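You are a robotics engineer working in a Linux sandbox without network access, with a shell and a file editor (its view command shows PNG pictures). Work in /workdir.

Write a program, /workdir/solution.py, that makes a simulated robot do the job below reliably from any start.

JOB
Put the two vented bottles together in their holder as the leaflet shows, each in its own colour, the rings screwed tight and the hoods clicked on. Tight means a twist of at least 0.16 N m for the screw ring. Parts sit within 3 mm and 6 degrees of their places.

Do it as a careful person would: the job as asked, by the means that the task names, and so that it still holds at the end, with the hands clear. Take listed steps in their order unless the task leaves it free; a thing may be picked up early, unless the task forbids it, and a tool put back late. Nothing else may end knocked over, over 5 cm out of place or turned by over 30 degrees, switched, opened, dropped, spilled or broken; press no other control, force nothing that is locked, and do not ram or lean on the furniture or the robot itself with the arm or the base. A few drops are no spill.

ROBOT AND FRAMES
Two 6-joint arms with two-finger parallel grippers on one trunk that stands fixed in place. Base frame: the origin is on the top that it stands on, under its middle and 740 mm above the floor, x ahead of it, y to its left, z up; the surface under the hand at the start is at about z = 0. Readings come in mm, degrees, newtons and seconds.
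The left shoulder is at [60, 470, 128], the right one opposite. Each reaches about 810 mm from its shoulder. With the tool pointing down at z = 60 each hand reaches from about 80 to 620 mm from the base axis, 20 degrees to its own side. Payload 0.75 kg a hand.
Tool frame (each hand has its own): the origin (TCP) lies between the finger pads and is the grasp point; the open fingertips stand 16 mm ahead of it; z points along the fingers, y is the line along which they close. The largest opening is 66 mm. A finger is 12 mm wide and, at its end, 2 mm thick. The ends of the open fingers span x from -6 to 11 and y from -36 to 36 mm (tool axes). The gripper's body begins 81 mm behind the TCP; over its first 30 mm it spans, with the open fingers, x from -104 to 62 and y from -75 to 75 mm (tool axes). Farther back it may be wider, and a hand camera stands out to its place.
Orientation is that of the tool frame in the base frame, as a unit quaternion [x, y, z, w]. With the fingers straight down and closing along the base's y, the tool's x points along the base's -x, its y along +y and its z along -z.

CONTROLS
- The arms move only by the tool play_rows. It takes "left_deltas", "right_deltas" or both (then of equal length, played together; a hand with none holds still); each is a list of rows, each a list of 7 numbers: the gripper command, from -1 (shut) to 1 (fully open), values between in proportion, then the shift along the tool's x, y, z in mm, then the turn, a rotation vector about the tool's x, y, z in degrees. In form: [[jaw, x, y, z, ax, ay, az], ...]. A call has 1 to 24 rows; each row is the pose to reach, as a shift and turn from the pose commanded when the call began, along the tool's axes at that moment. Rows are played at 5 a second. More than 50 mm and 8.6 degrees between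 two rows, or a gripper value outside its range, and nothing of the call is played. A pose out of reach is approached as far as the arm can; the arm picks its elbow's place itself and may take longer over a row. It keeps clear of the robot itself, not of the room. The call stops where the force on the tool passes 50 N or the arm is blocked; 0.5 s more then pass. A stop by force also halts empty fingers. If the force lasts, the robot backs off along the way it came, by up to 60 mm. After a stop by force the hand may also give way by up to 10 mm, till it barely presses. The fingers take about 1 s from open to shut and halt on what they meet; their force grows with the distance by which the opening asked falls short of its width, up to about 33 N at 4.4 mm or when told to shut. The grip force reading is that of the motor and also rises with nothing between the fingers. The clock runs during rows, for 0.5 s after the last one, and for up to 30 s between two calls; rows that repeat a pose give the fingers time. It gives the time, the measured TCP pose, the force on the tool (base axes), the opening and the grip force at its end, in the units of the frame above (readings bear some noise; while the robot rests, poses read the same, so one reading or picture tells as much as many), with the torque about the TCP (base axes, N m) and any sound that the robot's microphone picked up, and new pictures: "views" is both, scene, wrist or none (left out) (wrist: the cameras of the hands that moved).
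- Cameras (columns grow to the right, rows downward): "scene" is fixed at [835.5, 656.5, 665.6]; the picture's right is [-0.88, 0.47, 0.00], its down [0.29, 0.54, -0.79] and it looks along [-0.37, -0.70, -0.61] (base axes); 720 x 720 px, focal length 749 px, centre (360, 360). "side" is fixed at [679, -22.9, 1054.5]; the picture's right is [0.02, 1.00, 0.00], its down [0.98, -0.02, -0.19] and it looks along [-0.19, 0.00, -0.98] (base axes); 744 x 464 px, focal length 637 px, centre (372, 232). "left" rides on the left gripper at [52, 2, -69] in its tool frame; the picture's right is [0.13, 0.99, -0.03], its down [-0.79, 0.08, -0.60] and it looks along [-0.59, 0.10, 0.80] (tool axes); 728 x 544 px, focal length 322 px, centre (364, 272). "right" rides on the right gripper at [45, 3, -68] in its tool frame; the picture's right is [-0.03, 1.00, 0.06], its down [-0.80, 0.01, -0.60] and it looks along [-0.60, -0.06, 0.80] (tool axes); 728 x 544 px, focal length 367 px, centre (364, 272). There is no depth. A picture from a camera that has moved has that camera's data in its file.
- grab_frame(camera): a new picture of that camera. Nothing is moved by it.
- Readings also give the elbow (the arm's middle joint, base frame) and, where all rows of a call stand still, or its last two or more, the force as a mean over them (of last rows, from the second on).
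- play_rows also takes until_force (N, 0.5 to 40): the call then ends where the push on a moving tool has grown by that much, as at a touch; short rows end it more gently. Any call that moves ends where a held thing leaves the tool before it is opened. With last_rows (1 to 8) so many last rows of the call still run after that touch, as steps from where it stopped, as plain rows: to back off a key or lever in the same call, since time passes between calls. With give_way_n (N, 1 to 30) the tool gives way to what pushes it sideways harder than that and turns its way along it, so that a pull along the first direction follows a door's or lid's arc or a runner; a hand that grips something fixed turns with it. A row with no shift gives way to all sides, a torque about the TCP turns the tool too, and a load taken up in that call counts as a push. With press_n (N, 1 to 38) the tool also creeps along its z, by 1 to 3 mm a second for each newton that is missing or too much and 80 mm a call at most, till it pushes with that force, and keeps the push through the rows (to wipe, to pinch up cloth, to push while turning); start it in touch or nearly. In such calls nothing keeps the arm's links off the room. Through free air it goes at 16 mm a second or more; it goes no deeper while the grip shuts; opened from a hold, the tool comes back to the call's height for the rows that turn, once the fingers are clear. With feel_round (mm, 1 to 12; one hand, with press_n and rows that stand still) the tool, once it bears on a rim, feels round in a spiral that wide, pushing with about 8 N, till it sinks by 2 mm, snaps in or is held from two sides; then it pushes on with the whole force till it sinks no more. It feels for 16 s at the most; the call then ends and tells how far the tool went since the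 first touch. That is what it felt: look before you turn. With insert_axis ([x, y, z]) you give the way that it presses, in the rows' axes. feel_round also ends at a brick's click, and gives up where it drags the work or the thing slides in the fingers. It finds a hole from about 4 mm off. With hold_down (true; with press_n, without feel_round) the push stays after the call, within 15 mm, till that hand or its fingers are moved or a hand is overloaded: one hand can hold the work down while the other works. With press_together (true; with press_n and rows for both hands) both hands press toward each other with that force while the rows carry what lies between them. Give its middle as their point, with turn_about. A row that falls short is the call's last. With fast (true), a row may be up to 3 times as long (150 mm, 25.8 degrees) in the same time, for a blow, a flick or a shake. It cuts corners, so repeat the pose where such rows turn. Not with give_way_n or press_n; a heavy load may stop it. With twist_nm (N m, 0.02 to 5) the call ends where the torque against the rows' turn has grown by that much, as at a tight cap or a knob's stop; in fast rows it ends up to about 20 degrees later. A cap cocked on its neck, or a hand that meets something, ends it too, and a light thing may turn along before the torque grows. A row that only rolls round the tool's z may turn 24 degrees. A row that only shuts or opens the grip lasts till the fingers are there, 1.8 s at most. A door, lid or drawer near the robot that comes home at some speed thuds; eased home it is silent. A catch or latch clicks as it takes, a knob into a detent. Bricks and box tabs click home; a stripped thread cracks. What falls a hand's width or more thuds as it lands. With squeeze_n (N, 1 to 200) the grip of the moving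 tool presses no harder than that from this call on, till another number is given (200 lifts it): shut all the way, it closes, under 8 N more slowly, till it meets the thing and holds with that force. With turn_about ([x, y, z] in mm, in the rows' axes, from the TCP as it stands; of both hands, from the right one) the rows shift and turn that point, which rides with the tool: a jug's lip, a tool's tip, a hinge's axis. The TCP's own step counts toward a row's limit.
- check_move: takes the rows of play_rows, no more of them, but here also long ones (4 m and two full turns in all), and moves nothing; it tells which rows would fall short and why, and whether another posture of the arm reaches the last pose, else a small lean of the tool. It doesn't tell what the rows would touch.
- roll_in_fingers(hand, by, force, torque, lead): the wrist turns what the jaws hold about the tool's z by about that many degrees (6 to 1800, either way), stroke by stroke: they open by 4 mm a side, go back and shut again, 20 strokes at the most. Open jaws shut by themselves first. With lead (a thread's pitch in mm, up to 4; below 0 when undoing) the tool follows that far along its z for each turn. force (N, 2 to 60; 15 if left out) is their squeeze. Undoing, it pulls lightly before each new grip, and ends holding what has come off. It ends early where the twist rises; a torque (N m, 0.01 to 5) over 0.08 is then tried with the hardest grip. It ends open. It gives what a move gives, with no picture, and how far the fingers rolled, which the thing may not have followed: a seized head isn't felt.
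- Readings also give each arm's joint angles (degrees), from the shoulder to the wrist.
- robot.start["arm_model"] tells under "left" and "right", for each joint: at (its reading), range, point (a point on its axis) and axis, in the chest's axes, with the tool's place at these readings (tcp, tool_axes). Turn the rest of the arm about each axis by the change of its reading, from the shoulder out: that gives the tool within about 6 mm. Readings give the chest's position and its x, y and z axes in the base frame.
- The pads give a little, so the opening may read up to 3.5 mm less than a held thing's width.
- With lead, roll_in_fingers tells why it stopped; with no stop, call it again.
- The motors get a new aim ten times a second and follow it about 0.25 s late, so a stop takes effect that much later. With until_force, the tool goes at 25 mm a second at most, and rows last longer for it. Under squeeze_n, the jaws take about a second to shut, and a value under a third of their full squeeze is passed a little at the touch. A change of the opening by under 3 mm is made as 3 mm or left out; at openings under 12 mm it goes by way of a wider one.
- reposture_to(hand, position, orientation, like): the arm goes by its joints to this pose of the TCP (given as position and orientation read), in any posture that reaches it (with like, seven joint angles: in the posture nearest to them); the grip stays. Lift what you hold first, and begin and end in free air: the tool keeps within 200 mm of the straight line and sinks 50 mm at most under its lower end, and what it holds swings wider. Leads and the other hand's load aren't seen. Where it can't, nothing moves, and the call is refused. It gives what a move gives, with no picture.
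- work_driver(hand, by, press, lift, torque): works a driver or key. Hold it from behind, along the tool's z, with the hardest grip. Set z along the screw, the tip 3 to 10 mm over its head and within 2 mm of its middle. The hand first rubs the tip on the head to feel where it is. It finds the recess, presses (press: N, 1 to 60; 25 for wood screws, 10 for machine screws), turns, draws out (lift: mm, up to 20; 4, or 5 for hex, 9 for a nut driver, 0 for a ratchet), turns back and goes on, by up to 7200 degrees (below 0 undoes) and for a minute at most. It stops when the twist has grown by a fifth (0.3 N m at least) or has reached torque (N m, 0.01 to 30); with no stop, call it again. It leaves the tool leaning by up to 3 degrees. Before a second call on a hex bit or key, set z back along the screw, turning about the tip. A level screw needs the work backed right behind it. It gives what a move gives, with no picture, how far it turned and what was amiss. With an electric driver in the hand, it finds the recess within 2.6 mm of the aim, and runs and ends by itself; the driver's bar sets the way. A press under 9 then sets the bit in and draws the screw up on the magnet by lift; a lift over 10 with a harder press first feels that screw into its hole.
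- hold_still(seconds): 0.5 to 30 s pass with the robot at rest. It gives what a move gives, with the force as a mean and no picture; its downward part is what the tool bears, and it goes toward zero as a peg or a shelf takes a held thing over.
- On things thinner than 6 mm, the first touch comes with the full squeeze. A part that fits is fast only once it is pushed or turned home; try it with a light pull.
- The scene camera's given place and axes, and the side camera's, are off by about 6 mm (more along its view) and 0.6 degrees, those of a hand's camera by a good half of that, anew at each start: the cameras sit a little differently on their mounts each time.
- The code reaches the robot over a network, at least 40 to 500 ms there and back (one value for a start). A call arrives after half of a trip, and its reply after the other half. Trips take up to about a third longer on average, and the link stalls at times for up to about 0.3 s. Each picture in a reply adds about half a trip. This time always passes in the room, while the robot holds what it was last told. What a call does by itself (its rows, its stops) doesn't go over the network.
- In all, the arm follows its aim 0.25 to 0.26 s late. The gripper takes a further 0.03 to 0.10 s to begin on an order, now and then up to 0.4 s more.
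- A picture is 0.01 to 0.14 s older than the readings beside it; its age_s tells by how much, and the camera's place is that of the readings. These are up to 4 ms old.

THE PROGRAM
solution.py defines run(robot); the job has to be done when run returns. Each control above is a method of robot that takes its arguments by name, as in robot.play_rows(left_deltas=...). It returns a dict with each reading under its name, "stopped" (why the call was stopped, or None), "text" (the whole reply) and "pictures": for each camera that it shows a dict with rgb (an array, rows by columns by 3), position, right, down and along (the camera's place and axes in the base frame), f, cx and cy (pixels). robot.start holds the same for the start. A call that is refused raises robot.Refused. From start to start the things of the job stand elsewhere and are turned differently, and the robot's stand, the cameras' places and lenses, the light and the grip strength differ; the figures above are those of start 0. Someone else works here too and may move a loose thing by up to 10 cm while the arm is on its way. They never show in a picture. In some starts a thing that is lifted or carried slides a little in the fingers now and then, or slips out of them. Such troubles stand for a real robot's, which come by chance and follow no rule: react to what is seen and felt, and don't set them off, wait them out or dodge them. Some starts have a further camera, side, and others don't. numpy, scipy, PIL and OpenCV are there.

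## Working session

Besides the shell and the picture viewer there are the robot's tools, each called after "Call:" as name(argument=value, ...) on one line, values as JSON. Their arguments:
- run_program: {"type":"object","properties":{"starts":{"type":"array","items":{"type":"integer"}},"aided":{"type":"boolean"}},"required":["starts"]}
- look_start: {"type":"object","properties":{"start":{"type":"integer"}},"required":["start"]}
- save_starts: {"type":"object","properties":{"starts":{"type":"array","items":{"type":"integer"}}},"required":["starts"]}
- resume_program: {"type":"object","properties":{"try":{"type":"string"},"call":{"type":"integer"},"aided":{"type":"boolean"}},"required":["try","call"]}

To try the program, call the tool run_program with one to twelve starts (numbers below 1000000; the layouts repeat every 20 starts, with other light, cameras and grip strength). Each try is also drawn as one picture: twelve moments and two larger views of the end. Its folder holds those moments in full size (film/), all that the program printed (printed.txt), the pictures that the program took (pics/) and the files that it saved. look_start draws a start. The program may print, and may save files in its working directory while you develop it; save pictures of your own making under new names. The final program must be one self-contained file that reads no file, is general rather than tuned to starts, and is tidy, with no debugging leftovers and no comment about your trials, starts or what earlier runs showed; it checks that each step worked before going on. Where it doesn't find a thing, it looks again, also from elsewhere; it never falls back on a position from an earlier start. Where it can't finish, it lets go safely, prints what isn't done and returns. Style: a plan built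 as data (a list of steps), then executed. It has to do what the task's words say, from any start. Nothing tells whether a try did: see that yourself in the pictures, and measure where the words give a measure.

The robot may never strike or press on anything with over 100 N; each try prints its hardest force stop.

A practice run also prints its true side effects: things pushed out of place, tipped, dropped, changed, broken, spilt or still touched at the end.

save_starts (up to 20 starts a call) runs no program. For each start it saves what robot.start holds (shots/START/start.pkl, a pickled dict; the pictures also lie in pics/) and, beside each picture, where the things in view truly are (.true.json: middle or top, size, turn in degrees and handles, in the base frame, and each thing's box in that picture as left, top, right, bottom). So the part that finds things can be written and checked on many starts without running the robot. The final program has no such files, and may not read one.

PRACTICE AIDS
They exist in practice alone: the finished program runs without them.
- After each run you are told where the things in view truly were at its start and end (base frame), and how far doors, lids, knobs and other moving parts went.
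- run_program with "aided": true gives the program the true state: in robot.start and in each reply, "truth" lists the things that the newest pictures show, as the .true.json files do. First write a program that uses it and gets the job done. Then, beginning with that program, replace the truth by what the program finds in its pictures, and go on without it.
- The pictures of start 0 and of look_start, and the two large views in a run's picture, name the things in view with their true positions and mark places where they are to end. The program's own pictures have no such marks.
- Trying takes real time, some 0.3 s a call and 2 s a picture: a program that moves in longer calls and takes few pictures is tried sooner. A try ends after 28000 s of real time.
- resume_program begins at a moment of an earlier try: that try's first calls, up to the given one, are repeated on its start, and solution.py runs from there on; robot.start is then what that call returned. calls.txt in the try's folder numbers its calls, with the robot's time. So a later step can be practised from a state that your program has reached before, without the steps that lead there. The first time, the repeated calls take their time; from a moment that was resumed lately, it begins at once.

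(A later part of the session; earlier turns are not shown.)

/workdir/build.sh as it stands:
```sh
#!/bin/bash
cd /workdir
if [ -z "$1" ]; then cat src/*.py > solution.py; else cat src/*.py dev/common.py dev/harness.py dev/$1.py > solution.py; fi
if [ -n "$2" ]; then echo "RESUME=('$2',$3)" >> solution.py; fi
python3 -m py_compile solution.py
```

Call:
run_program(starts=[2020,2023,2025,2027,2030,2032,2034,2036,2038,2039], aided=true)

```text
start 2020: the program ran to its end; ended at 1057 s after 654 calls; force stops 0; side effects: none; picture: runs/046_start2020/film.png
truly, at the start (base frame, mm): twin bottle holder middle [401.0, -3.0, 16.0], turned 92.0 degrees; vented bottle middle [432.0, -402.0, 53.0], turned 85.0 degrees; vent tube middle [399.0, -286.0, 47.0], turned -90.0 degrees; latex teat middle [416.0, -212.0, 24.0], turned -33.0 degrees; vented bottle middle [375.0, 376.0, 53.0], turned -94.0 degrees; vent tube middle [392.0, 269.0, 47.0], turned 108.0 degrees; latex teat middle [369.0, 196.0, 24.0], turned 92.0 degrees; screw ring middle [490.0, -233.0, 14.0], turned -124.0 degrees; bottle hood middle [483.0, -333.0, 24.0], turned 113.0 degrees; screw ring middle [471.0, 233.0, 14.0], turned -98.0 degrees; bottle hood middle [469.0, 374.0, 24.0], turned 67.0 degrees; leaflet middle [185.0, 54.0, 132.0], turned 89.0 degrees; bottle parts tray middle [411.0, 283.0, 24.0], turned 92.0 degrees; bottle parts tray middle [460.0, -300.0, 24.0], turned 95.0 degrees
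truly, at the end (base frame, mm): twin bottle holder middle [394.0, 1.0, 16.0], turned 91.0 degrees; vented bottle middle [395.0, -57.0, 58.0], turned 152.0 degrees; vent tube middle [395.0, -57.0, 79.0], turned 39.0 degrees; latex teat middle [396.0, -57.0, 130.0], turned 116.0 degrees; vented bottle middle [393.0, 59.0, 58.0], turned 9.0 degrees; vent tube middle [393.0, 59.0, 79.0], turned -128.0 degrees; latex teat middle [393.0, 59.0, 130.0], turned -129.0 degrees; screw ring middle [395.0, -57.0, 110.0], turned -152.0 degrees; bottle hood middle [395.0, -57.0, 135.0], turned 138.0 degrees; screw ring middle [393.0, 59.0, 110.0], turned 78.0 degrees; bottle hood middle [393.0, 59.0, 135.0], turned 43.0 degrees; bottle parts tray middle [411.0, 283.0, 24.0], turned 92.0 degrees; bottle parts tray middle [459.0, -301.0, 24.0], turned 95.0 degrees; leaflet middle [185.0, 54.0, 132.0], turned 89.0 degrees

start 2023: the program ran to its end; ended at 1444 s after 803 calls; force stops 0; side effects: none; picture: runs/046_start2023/film.png
truly, at the start (base frame, mm): twin bottle holder middle [409.0, -42.0, 14.0], turned 86.0 degrees; vented bottle middle [410.0, 310.0, 49.0], turned 126.0 degrees; vent tube middle [397.0, -361.0, 43.0], turned -53.0 degrees; latex teat middle [399.0, -269.0, 22.0], turned 30.0 degrees; vented bottle middle [418.0, -458.0, 49.0], turned -17.0 degrees; vent tube middle [545.0, 358.0, 17.0], turned -156.0 degrees; latex teat middle [409.0, 159.0, 22.0], turned 93.0 degrees; screw ring middle [469.0, 228.0, 13.0], turned -85.0 degrees; bottle hood middle [490.0, 305.0, 22.0], turned -172.0 degrees; screw ring middle [479.0, -296.0, 13.0], turned 22.0 degrees; bottle hood middle [483.0, -403.0, 22.0], turned 176.0 degrees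; leaflet middle [194.0, -55.0, 132.0], turned 90.0 degrees; bottle parts tray middle [458.0, -352.0, 22.0], turned 99.0 degrees; bottle parts tray middle [456.0, 243.0, 22.0], turned 84.0 degrees
truly, at the end (base frame, mm): twin bottle holder middle [406.0, -48.0, 14.0], turned 86.0 degrees; vented bottle middle [403.0, -102.0, 54.0], turned -79.0 degrees; vent tube middle [403.0, -102.0, 73.0], turned 46.0 degrees; latex teat middle [403.0, -102.0, 121.0], turned 96.0 degrees; vented bottle middle [410.0, 6.0, 54.0], turned 132.0 degrees; vent tube middle [411.0, 6.0, 73.0], turned 1.0 degrees; latex teat middle [411.0, 5.0, 121.0], turned -174.0 degrees; screw ring middle [403.0, -102.0, 102.0], turned -73.0 degrees; bottle hood middle [403.0, -102.0, 126.0], turned -86.0 degrees; screw ring middle [410.0, 6.0, 102.0], turned -148.0 degrees; bottle hood middle [410.0, 6.0, 126.0], turned 158.0 degrees; bottle parts tray middle [458.0, -352.0, 22.0], turned 99.0 degrees; bottle parts tray middle [457.0, 240.0, 22.0], turned 84.0 degrees; leaflet middle [194.0, -55.0, 132.0], turned 90.0 degrees

start 2025: the program ran to its end; ended at 1631 s after 899 calls; force stops 0; side effects: none; picture: runs/046_start2025/film.png
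truly, at the start (base frame, mm): twin bottle holder middle [530.0, -80.0, 13.0], turned -108.0 degrees; vented bottle middle [433.0, -452.0, 49.0], turned -117.0 degrees; vent tube middle [453.0, -375.0, 43.0], turned -16.0 degrees; latex teat middle [468.0, -276.0, 21.0], turned -21.0 degrees; vented bottle middle [514.0, 326.0, 49.0], turned 118.0 degrees; vent tube middle [436.0, 251.0, 15.0], turned -121.0 degrees; latex teat middle [477.0, 168.0, 21.0], turned 87.0 degrees; screw ring middle [558.0, 213.0, 12.0], turned -29.0 degrees; bottle hood middle [578.0, 279.0, 21.0], turned 109.0 degrees; screw ring middle [547.0, -308.0, 12.0], turned -91.0 degrees; bottle hood middle [535.0, -422.0, 21.0], turned 109.0 degrees; leaflet middle [264.0, -14.0, 131.0], turned 92.0 degrees; bottle parts tray middle [504.0, -361.0, 21.0], turned 85.0 degrees
truly, at the end (base frame, mm): twin bottle holder middle [518.0, -67.0, 13.0], turned -105.0 degrees; vented bottle middle [503.0, -120.0, 54.0], turned -74.0 degrees; vent tube middle [503.0, -120.0, 73.0], turned -51.0 degrees; latex teat middle [504.0, -120.0, 123.0], turned -62.0 degrees; vented bottle middle [533.0, -12.0, 54.0], turned 5.0 degrees; vent tube middle [534.0, -12.0, 73.0], turned -109.0 degrees; latex teat middle [534.0, -12.0, 123.0], turned 160.0 degrees; screw ring middle [503.0, -120.0, 103.0], turned 83.0 degrees; bottle hood middle [503.0, -120.0, 128.0], turned 11.0 degrees; screw ring middle [533.0, -12.0, 103.0], turned -98.0 degrees; bottle hood middle [533.0, -12.0, 128.0], turned -146.0 degrees; bottle parts tray middle [504.0, -361.0, 21.0], turned 85.0 degrees; bottle parts tray middle [524.0, 248.0, 21.0], turned 87.0 degrees; leaflet middle [264.0, -14.0, 131.0], turned 92.0 degrees

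start 2027: the program ran to its end; ended at 1444 s after 765 calls; force stops 0; side effects: none; picture: runs/046_start2027/film.png
truly, at the start (base frame, mm): twin bottle holder middle [405.0, -65.0, 11.0], turned 92.0 degrees; vented bottle middle [384.0, -455.0, 46.0], turned 161.0 degrees; vent tube middle [430.0, -355.0, 40.0], turned -129.0 degrees; latex teat middle [408.0, -279.0, 18.0], turned 113.0 degrees; vented bottle middle [369.0, 313.0, 46.0], turned -130.0 degrees; vent tube middle [274.0, 270.0, 36.0], turned 129.0 degrees; latex teat middle [374.0, 138.0, 18.0], turned 92.0 degrees; screw ring middle [446.0, 161.0, 9.0], turned -169.0 degrees; bottle hood middle [442.0, 264.0, 18.0], turned 38.0 degrees; screw ring middle [482.0, -318.0, 9.0], turned 101.0 degrees; bottle hood middle [478.0, -445.0, 18.0], turned -124.0 degrees; leaflet middle [184.0, -120.0, 128.0], turned 90.0 degrees; bottle parts tray middle [414.0, 221.0, 19.0], turned 92.0 degrees; bottle parts tray middle [455.0, -376.0, 19.0], turned 85.0 degrees
truly, at the end (base frame, mm): twin bottle holder middle [402.0, -63.0, 11.0], turned 94.0 degrees; vented bottle middle [406.0, -118.0, 51.0], turned 34.0 degrees; vent tube middle [405.0, -118.0, 70.0], turned 101.0 degrees; latex teat middle [406.0, -118.0, 119.0], turned -41.0 degrees; vented bottle middle [399.0, -8.0, 51.0], turned 83.0 degrees; vent tube middle [399.0, -8.0, 70.0], turned 39.0 degrees; latex teat middle [399.0, -8.0, 119.0], turned -74.0 degrees; screw ring middle [406.0, -118.0, 100.0], turned -58.0 degrees; bottle hood middle [406.0, -118.0, 124.0], turned 35.0 degrees; screw ring middle [399.0, -8.0, 100.0], turned -40.0 degrees; bottle hood middle [399.0, -8.0, 124.0], turned 1.0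 degrees; bottle parts tray middle [454.0, -376.0, 19.0], turned 85.0 degrees; bottle parts tray middle [415.0, 220.0, 19.0], turned 92.0 degrees; leaflet middle [184.0, -120.0, 128.0], turned 90.0 degrees

start 2030: the program ran to its end; ended at 1217 s after 438 calls; force stops 0; side effects: vb vent orange on the floor; picture: runs/046_start2030/film.png
truly, at the start (base frame, mm): twin bottle holder middle [444.0, -7.0, 9.0], turned 93.0 degrees; vented bottle middle [385.0, 364.0, 46.0], turned -100.0 degrees; vent tube middle [490.0, -315.0, 39.0], turned 72.0 degrees; latex teat middle [473.0, -231.0, 17.0], turned -144.0 degrees; vented bottle middle [478.0, -381.0, 46.0], turned -124.0 degrees; vent tube middle [573.0, 326.0, 7.0], turned -172.0 degrees; latex teat middle [409.0, 194.0, 17.0], turned 93.0 degrees; screw ring middle [548.0, -225.0, 8.0], turned 140.0 degrees; bottle hood middle [465.0, 326.0, 17.0], turned -172.0 degrees; screw ring middle [486.0, 230.0, 8.0], turned 168.0 degrees; bottle hood middle [556.0, -317.0, 17.0], turned -152.0 degrees; leaflet middle [216.0, 17.0, 126.0], turned 100.0 degrees; bottle parts tray middle [449.0, 279.0, 18.0], turned 93.0 degrees
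truly, at the end (base frame, mm): twin bottle holder middle [401.0, 2.0, 9.0], turned 93.0 degrees; vented bottle middle [404.0, -54.0, 51.0], turned -141.0 degrees; vent tube middle [404.0, -55.0, 71.0], turned 106.0 degrees; latex teat middle [473.0, -231.0, 17.0], turned -144.0 degrees; vented bottle middle [398.0, 58.0, 51.0], turned -107.0 degrees; vent tube middle [808.0, -135.0, -733.0], turned -87.0 degrees; latex teat middle [409.0, 194.0, 17.0], turned 93.0 degrees; screw ring middle [548.0, -225.0, 8.0], turned 140.0 degrees; bottle hood middle [492.0, 350.0, 17.0], turned -170.0 degrees; screw ring middle [486.0, 230.0, 8.0], turned 168.0 degrees; bottle hood middle [556.0, -317.0, 17.0], turned -152.0 degrees; bottle parts tray middle [449.0, 279.0, 18.0], turned 93.0 degrees; bottle parts tray middle [526.0, -292.0, 18.0], turned 103.0 degrees; leaflet middle [216.0, 17.0, 126.0], turned 100.0 degrees

start 2032: the program ran to its end; ended at 1358 s after 766 calls; force stops 0; side effects: none; picture: runs/046_start2032/film.png
truly, at the start (base frame, mm): twin bottle holder middle [491.0, -38.0, 12.0], turned -73.0 degrees; vented bottle middle [504.0, -393.0, 48.0], turned 70.0 degrees; vent tube middle [475.0, -307.0, 41.0], turned -159.0 degrees; latex teat middle [485.0, -234.0, 20.0], turned 86.0 degrees; vented bottle middle [382.0, 321.0, 48.0], turned -47.0 degrees; vent tube middle [603.0, 246.0, 10.0], turned -37.0 degrees; latex teat middle [403.0, 169.0, 20.0], turned 94.0 degrees; screw ring middle [570.0, -266.0, 11.0], turned -48.0 degrees; bottle hood middle [432.0, 280.0, 20.0], turned -141.0 degrees; screw ring middle [501.0, 168.0, 11.0], turned 174.0 degrees; bottle hood middle [581.0, -340.0, 20.0], turned -41.0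 degrees; leaflet middle [230.0, 23.0, 130.0], turned 97.0 degrees; bottle parts tray middle [439.0, 252.0, 20.0], turned 94.0 degrees; bottle parts tray middle [523.0, -324.0, 20.0], turned 98.0 degrees
truly, at the end (base frame, mm): twin bottle holder middle [484.0, -41.0, 12.0], turned -73.0 degrees; vented bottle middle [500.0, -93.0, 52.0], turned -103.0 degrees; vent tube middle [501.0, -93.0, 72.0], turned -13.0 degrees; latex teat middle [501.0, -93.0, 121.0], turned -127.0 degrees; vented bottle middle [469.0, 12.0, 52.0], turned 27.0 degrees; vent tube middle [470.0, 12.0, 72.0], turned 27.0 degrees; latex teat middle [470.0, 12.0, 121.0], turned 64.0 degrees; screw ring middle [500.0, -93.0, 101.0], turned -152.0 degrees; bottle hood middle [500.0, -93.0, 125.0], turned -86.0 degrees; screw ring middle [469.0, 12.0, 101.0], turned 15.0 degrees; bottle hood middle [469.0, 12.0, 125.0], turned 24.0 degrees; bottle parts tray middle [439.0, 252.0, 20.0], turned 94.0 degrees; bottle parts tray middle [523.0, -324.0, 20.0], turned 98.0 degrees; leaflet middle [230.0, 23.0, 130.0], turned 97.0 degrees

start 2034: the program ran to its end; ended at 1271 s after 707 calls; force stops 0; side effects: none; picture: runs/046_start2034/film.png
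truly, at the start (base frame, mm): twin bottle holder middle [502.0, 1.0, 12.0], turned -100.0 degrees; vented bottle middle [430.0, -425.0, 50.0], turned 88.0 degrees; vent tube middle [459.0, -345.0, 43.0], turned 178.0 degrees; latex teat middle [465.0, -268.0, 20.0], turned -52.0 degrees; vented bottle middle [482.0, 308.0, 50.0], turned 45.0 degrees; vent tube middle [578.0, 377.0, 14.0], turned -91.0 degrees; latex teat middle [465.0, 182.0, 20.0], turned 86.0 degrees; screw ring middle [555.0, 211.0, 11.0], turned -154.0 degrees; bottle hood middle [546.0, -373.0, 20.0], turned 163.0 degrees; screw ring middle [535.0, -282.0, 11.0], turned 10.0 degrees; bottle hood middle [657.0, 309.0, 16.0], turned 67.0 degrees; leaflet middle [264.0, 6.0, 129.0], turned 81.0 degrees; bottle parts tray middle [515.0, 265.0, 21.0], turned 86.0 degrees; bottle parts tray middle [506.0, -339.0, 21.0], turned 80.0 degrees
truly, at the end (base frame, mm): twin bottle holder middle [496.0, 3.0, 12.0], turned -99.0 degrees; vented bottle middle [488.0, -55.0, 55.0], turned 57.0 degrees; vent tube middle [487.0, -55.0, 76.0], turned 148.0 degrees; latex teat middle [487.0, -55.0, 128.0], turned 46.0 degrees; vented bottle middle [504.0, 61.0, 55.0], turned -54.0 degrees; vent tube middle [504.0, 61.0, 76.0], turned -48.0 degrees; latex teat middle [504.0, 60.0, 128.0], turned -2.0 degrees; screw ring middle [488.0, -55.0, 107.0], turned 39.0 degrees; bottle hood middle [488.0, -55.0, 133.0], turned 154.0 degrees; screw ring middle [504.0, 61.0, 107.0], turned -131.0 degrees; bottle hood middle [504.0, 61.0, 133.0], turned 32.0 degrees; bottle parts tray middle [506.0, -339.0, 21.0], turned 80.0 degrees; bottle parts tray middle [516.0, 265.0, 21.0], turned 86.0 degrees; leaflet middle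 [264.0, 6.0, 129.0], turned 81.0 degrees

start 2036: the program ran to its end; ended at 1116 s after 685 calls; force stops 0; side effects: none; picture: runs/046_start2036/film.png
truly, at the start (base frame, mm): twin bottle holder middle [443.0, -13.0, 10.0], turned 95.0 degrees; vented bottle middle [369.0, 354.0, 46.0], turned 124.0 degrees; vent tube middle [427.0, -299.0, 40.0], turned -54.0 degrees; latex teat middle [437.0, -217.0, 18.0], turned 95.0 degrees; vented bottle middle [459.0, -387.0, 46.0], turned 97.0 degrees; vent tube middle [395.0, 245.0, 40.0], turned 62.0 degrees; latex teat middle [401.0, 187.0, 18.0], turned 95.0 degrees; screw ring middle [462.0, 219.0, 9.0], turned 20.0 degrees; bottle hood middle [526.0, -360.0, 18.0], turned -153.0 degrees; screw ring middle [521.0, -215.0, 9.0], turned -157.0 degrees; bottle hood middle [485.0, 327.0, 18.0], turned 71.0 degrees; leaflet middle [214.0, 10.0, 127.0], turned 104.0 degrees; bottle parts tray middle [437.0, 273.0, 18.0], turned 95.0 degrees; bottle parts tray middle [488.0, -295.0, 18.0], turned 95.0 degrees
truly, at the end (base frame, mm): twin bottle holder middle [436.0, -16.0, 10.0], turned 93.0 degrees; vented bottle middle [439.0, -72.0, 51.0], turned 14.0 degrees; vent tube middle [439.0, -72.0, 71.0], turned -166.0 degrees; latex teat middle [439.0, -72.0, 121.0], turned -30.0 degrees; vented bottle middle [433.0, 40.0, 51.0], turned -19.0 degrees; vent tube middle [433.0, 40.0, 71.0], turned -69.0 degrees; latex teat middle [433.0, 40.0, 121.0], turned 41.0 degrees; screw ring middle [439.0, -72.0, 101.0], turned -132.0 degrees; bottle hood middle [439.0, -72.0, 126.0], turned -134.0 degrees; screw ring middle [433.0, 40.0, 101.0], turned 71.0 degrees; bottle hood middle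 [433.0, 40.0, 126.0], turned 106.0 degrees; bottle parts tray middle [437.0, 273.0, 18.0], turned 95.0 degrees; bottle parts tray middle [488.0, -295.0, 18.0], turned 95.0 degrees; leaflet middle [214.0, 10.0, 127.0], turned 104.0 degrees

start 2038: the program ran to its end; ended at 1412 s after 735 calls; force stops 0; side effects: none; picture: runs/046_start2038/film.png
truly, at the start (base frame, mm): twin bottle holder middle [424.0, 52.0, 15.0], turned 93.0 degrees; vented bottle middle [436.0, -382.0, 53.0], turned 71.0 degrees; vent tube middle [449.0, -273.0, 46.0], turned 100.0 degrees; latex teat middle [433.0, -179.0, 23.0], turned -146.0 degrees; vented bottle middle [357.0, 415.0, 53.0], turned 76.0 degrees; vent tube middle [543.0, 392.0, 18.0], turned 116.0 degrees; latex teat middle [385.0, 234.0, 23.0], turned 93.0 degrees; screw ring middle [485.0, 277.0, 13.0], turned -1.0 degrees; bottle hood middle [434.0, 432.0, 23.0], turned -1.0 degrees; screw ring middle [512.0, -218.0, 13.0], turned -160.0 degrees; bottle hood middle [532.0, -318.0, 23.0], turned -102.0 degrees; leaflet middle [194.0, 55.0, 131.0], turned 98.0 degrees; bottle parts tray middle [426.0, 324.0, 23.0], turned 93.0 degrees; bottle parts tray middle [481.0, -284.0, 23.0], turned 90.0 degrees
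truly, at the end (base frame, mm): twin bottle holder middle [422.0, 54.0, 15.0], turned 94.0 degrees; vented bottle middle [426.0, -6.0, 58.0], turned 2.0 degrees; vent tube middle [426.0, -6.0, 79.0], turned 17.0 degrees; latex teat middle [426.0, -7.0, 132.0], turned 110.0 degrees; vented bottle middle [418.0, 113.0, 58.0], turned -68.0 degrees; vent tube middle [417.0, 114.0, 79.0], turned -110.0 degrees; latex teat middle [417.0, 113.0, 132.0], turned -73.0 degrees; screw ring middle [426.0, -6.0, 111.0], turned -176.0 degrees; bottle hood middle [426.0, -6.0, 138.0], turned -139.0 degrees; screw ring middle [418.0, 113.0, 111.0], turned 16.0 degrees; bottle hood middle [418.0, 113.0, 138.0], turned -88.0 degrees; bottle parts tray middle [426.0, 325.0, 23.0], turned 93.0 degrees; bottle parts tray middle [481.0, -284.0, 23.0], turned 90.0 degrees; leaflet middle [194.0, 55.0, 131.0], turned 98.0 degrees

start 2039: the program ran to its end; ended at 1929 s after 930 calls; force stops 0; side effects: none; picture: runs/046_start2039/film.png
truly, at the start (base frame, mm): twin bottle holder middle [437.0, -59.0, 9.0], turned 91.0 degrees; vented bottle middle [375.0, 298.0, 47.0], turned -152.0 degrees; vent tube middle [407.0, -383.0, 40.0], turned -115.0 degrees; latex teat middle [412.0, -290.0, 17.0], turned -3.0 degrees; vented bottle middle [414.0, -472.0, 47.0], turned -51.0 degrees; vent tube middle [549.0, 290.0, 12.0], turned 63.0 degrees; latex teat middle [385.0, 134.0, 17.0], turned 91.0 degrees; screw ring middle [506.0, -284.0, 7.0], turned 90.0 degrees; bottle hood middle [528.0, -388.0, 17.0], turned 114.0 degrees; screw ring middle [445.0, 208.0, 7.0], turned 96.0 degrees; bottle hood middle [487.0, 268.0, 17.0], turned -109.0 degrees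; bottle parts tray middle [469.0, -369.0, 18.0], turned 97.0 degrees; leaflet middle [192.0, -106.0, 125.0], turned 88.0 degrees
truly, at the end (base frame, mm): twin bottle holder middle [433.0, -57.0, 9.0], turned 91.0 degrees; vented bottle middle [435.0, -116.0, 52.0], turned 150.0 degrees; vent tube middle [436.0, -116.0, 72.0], turned -151.0 degrees; latex teat middle [435.0, -117.0, 125.0], turned -81.0 degrees; vented bottle middle [432.0, 1.0, 52.0], turned -31.0 degrees; vent tube middle [432.0, 1.0, 72.0], turned -178.0 degrees; latex teat middle [431.0, 1.0, 125.0], turned 6.0 degrees; screw ring middle [435.0, -116.0, 104.0], turned -121.0 degrees; bottle hood middle [435.0, -116.0, 130.0], turned 169.0 degrees; screw ring middle [432.0, 1.0, 104.0], turned -71.0 degrees; bottle hood middle [432.0, 1.0, 130.0], turned -127.0 degrees; bottle parts tray middle [469.0, -369.0, 18.0], turned 97.0 degrees; bottle parts tray middle [427.0, 222.0, 18.0], turned 91.0 degrees; leaflet middle [192.0, -106.0, 125.0], turned 88.0 degrees
```

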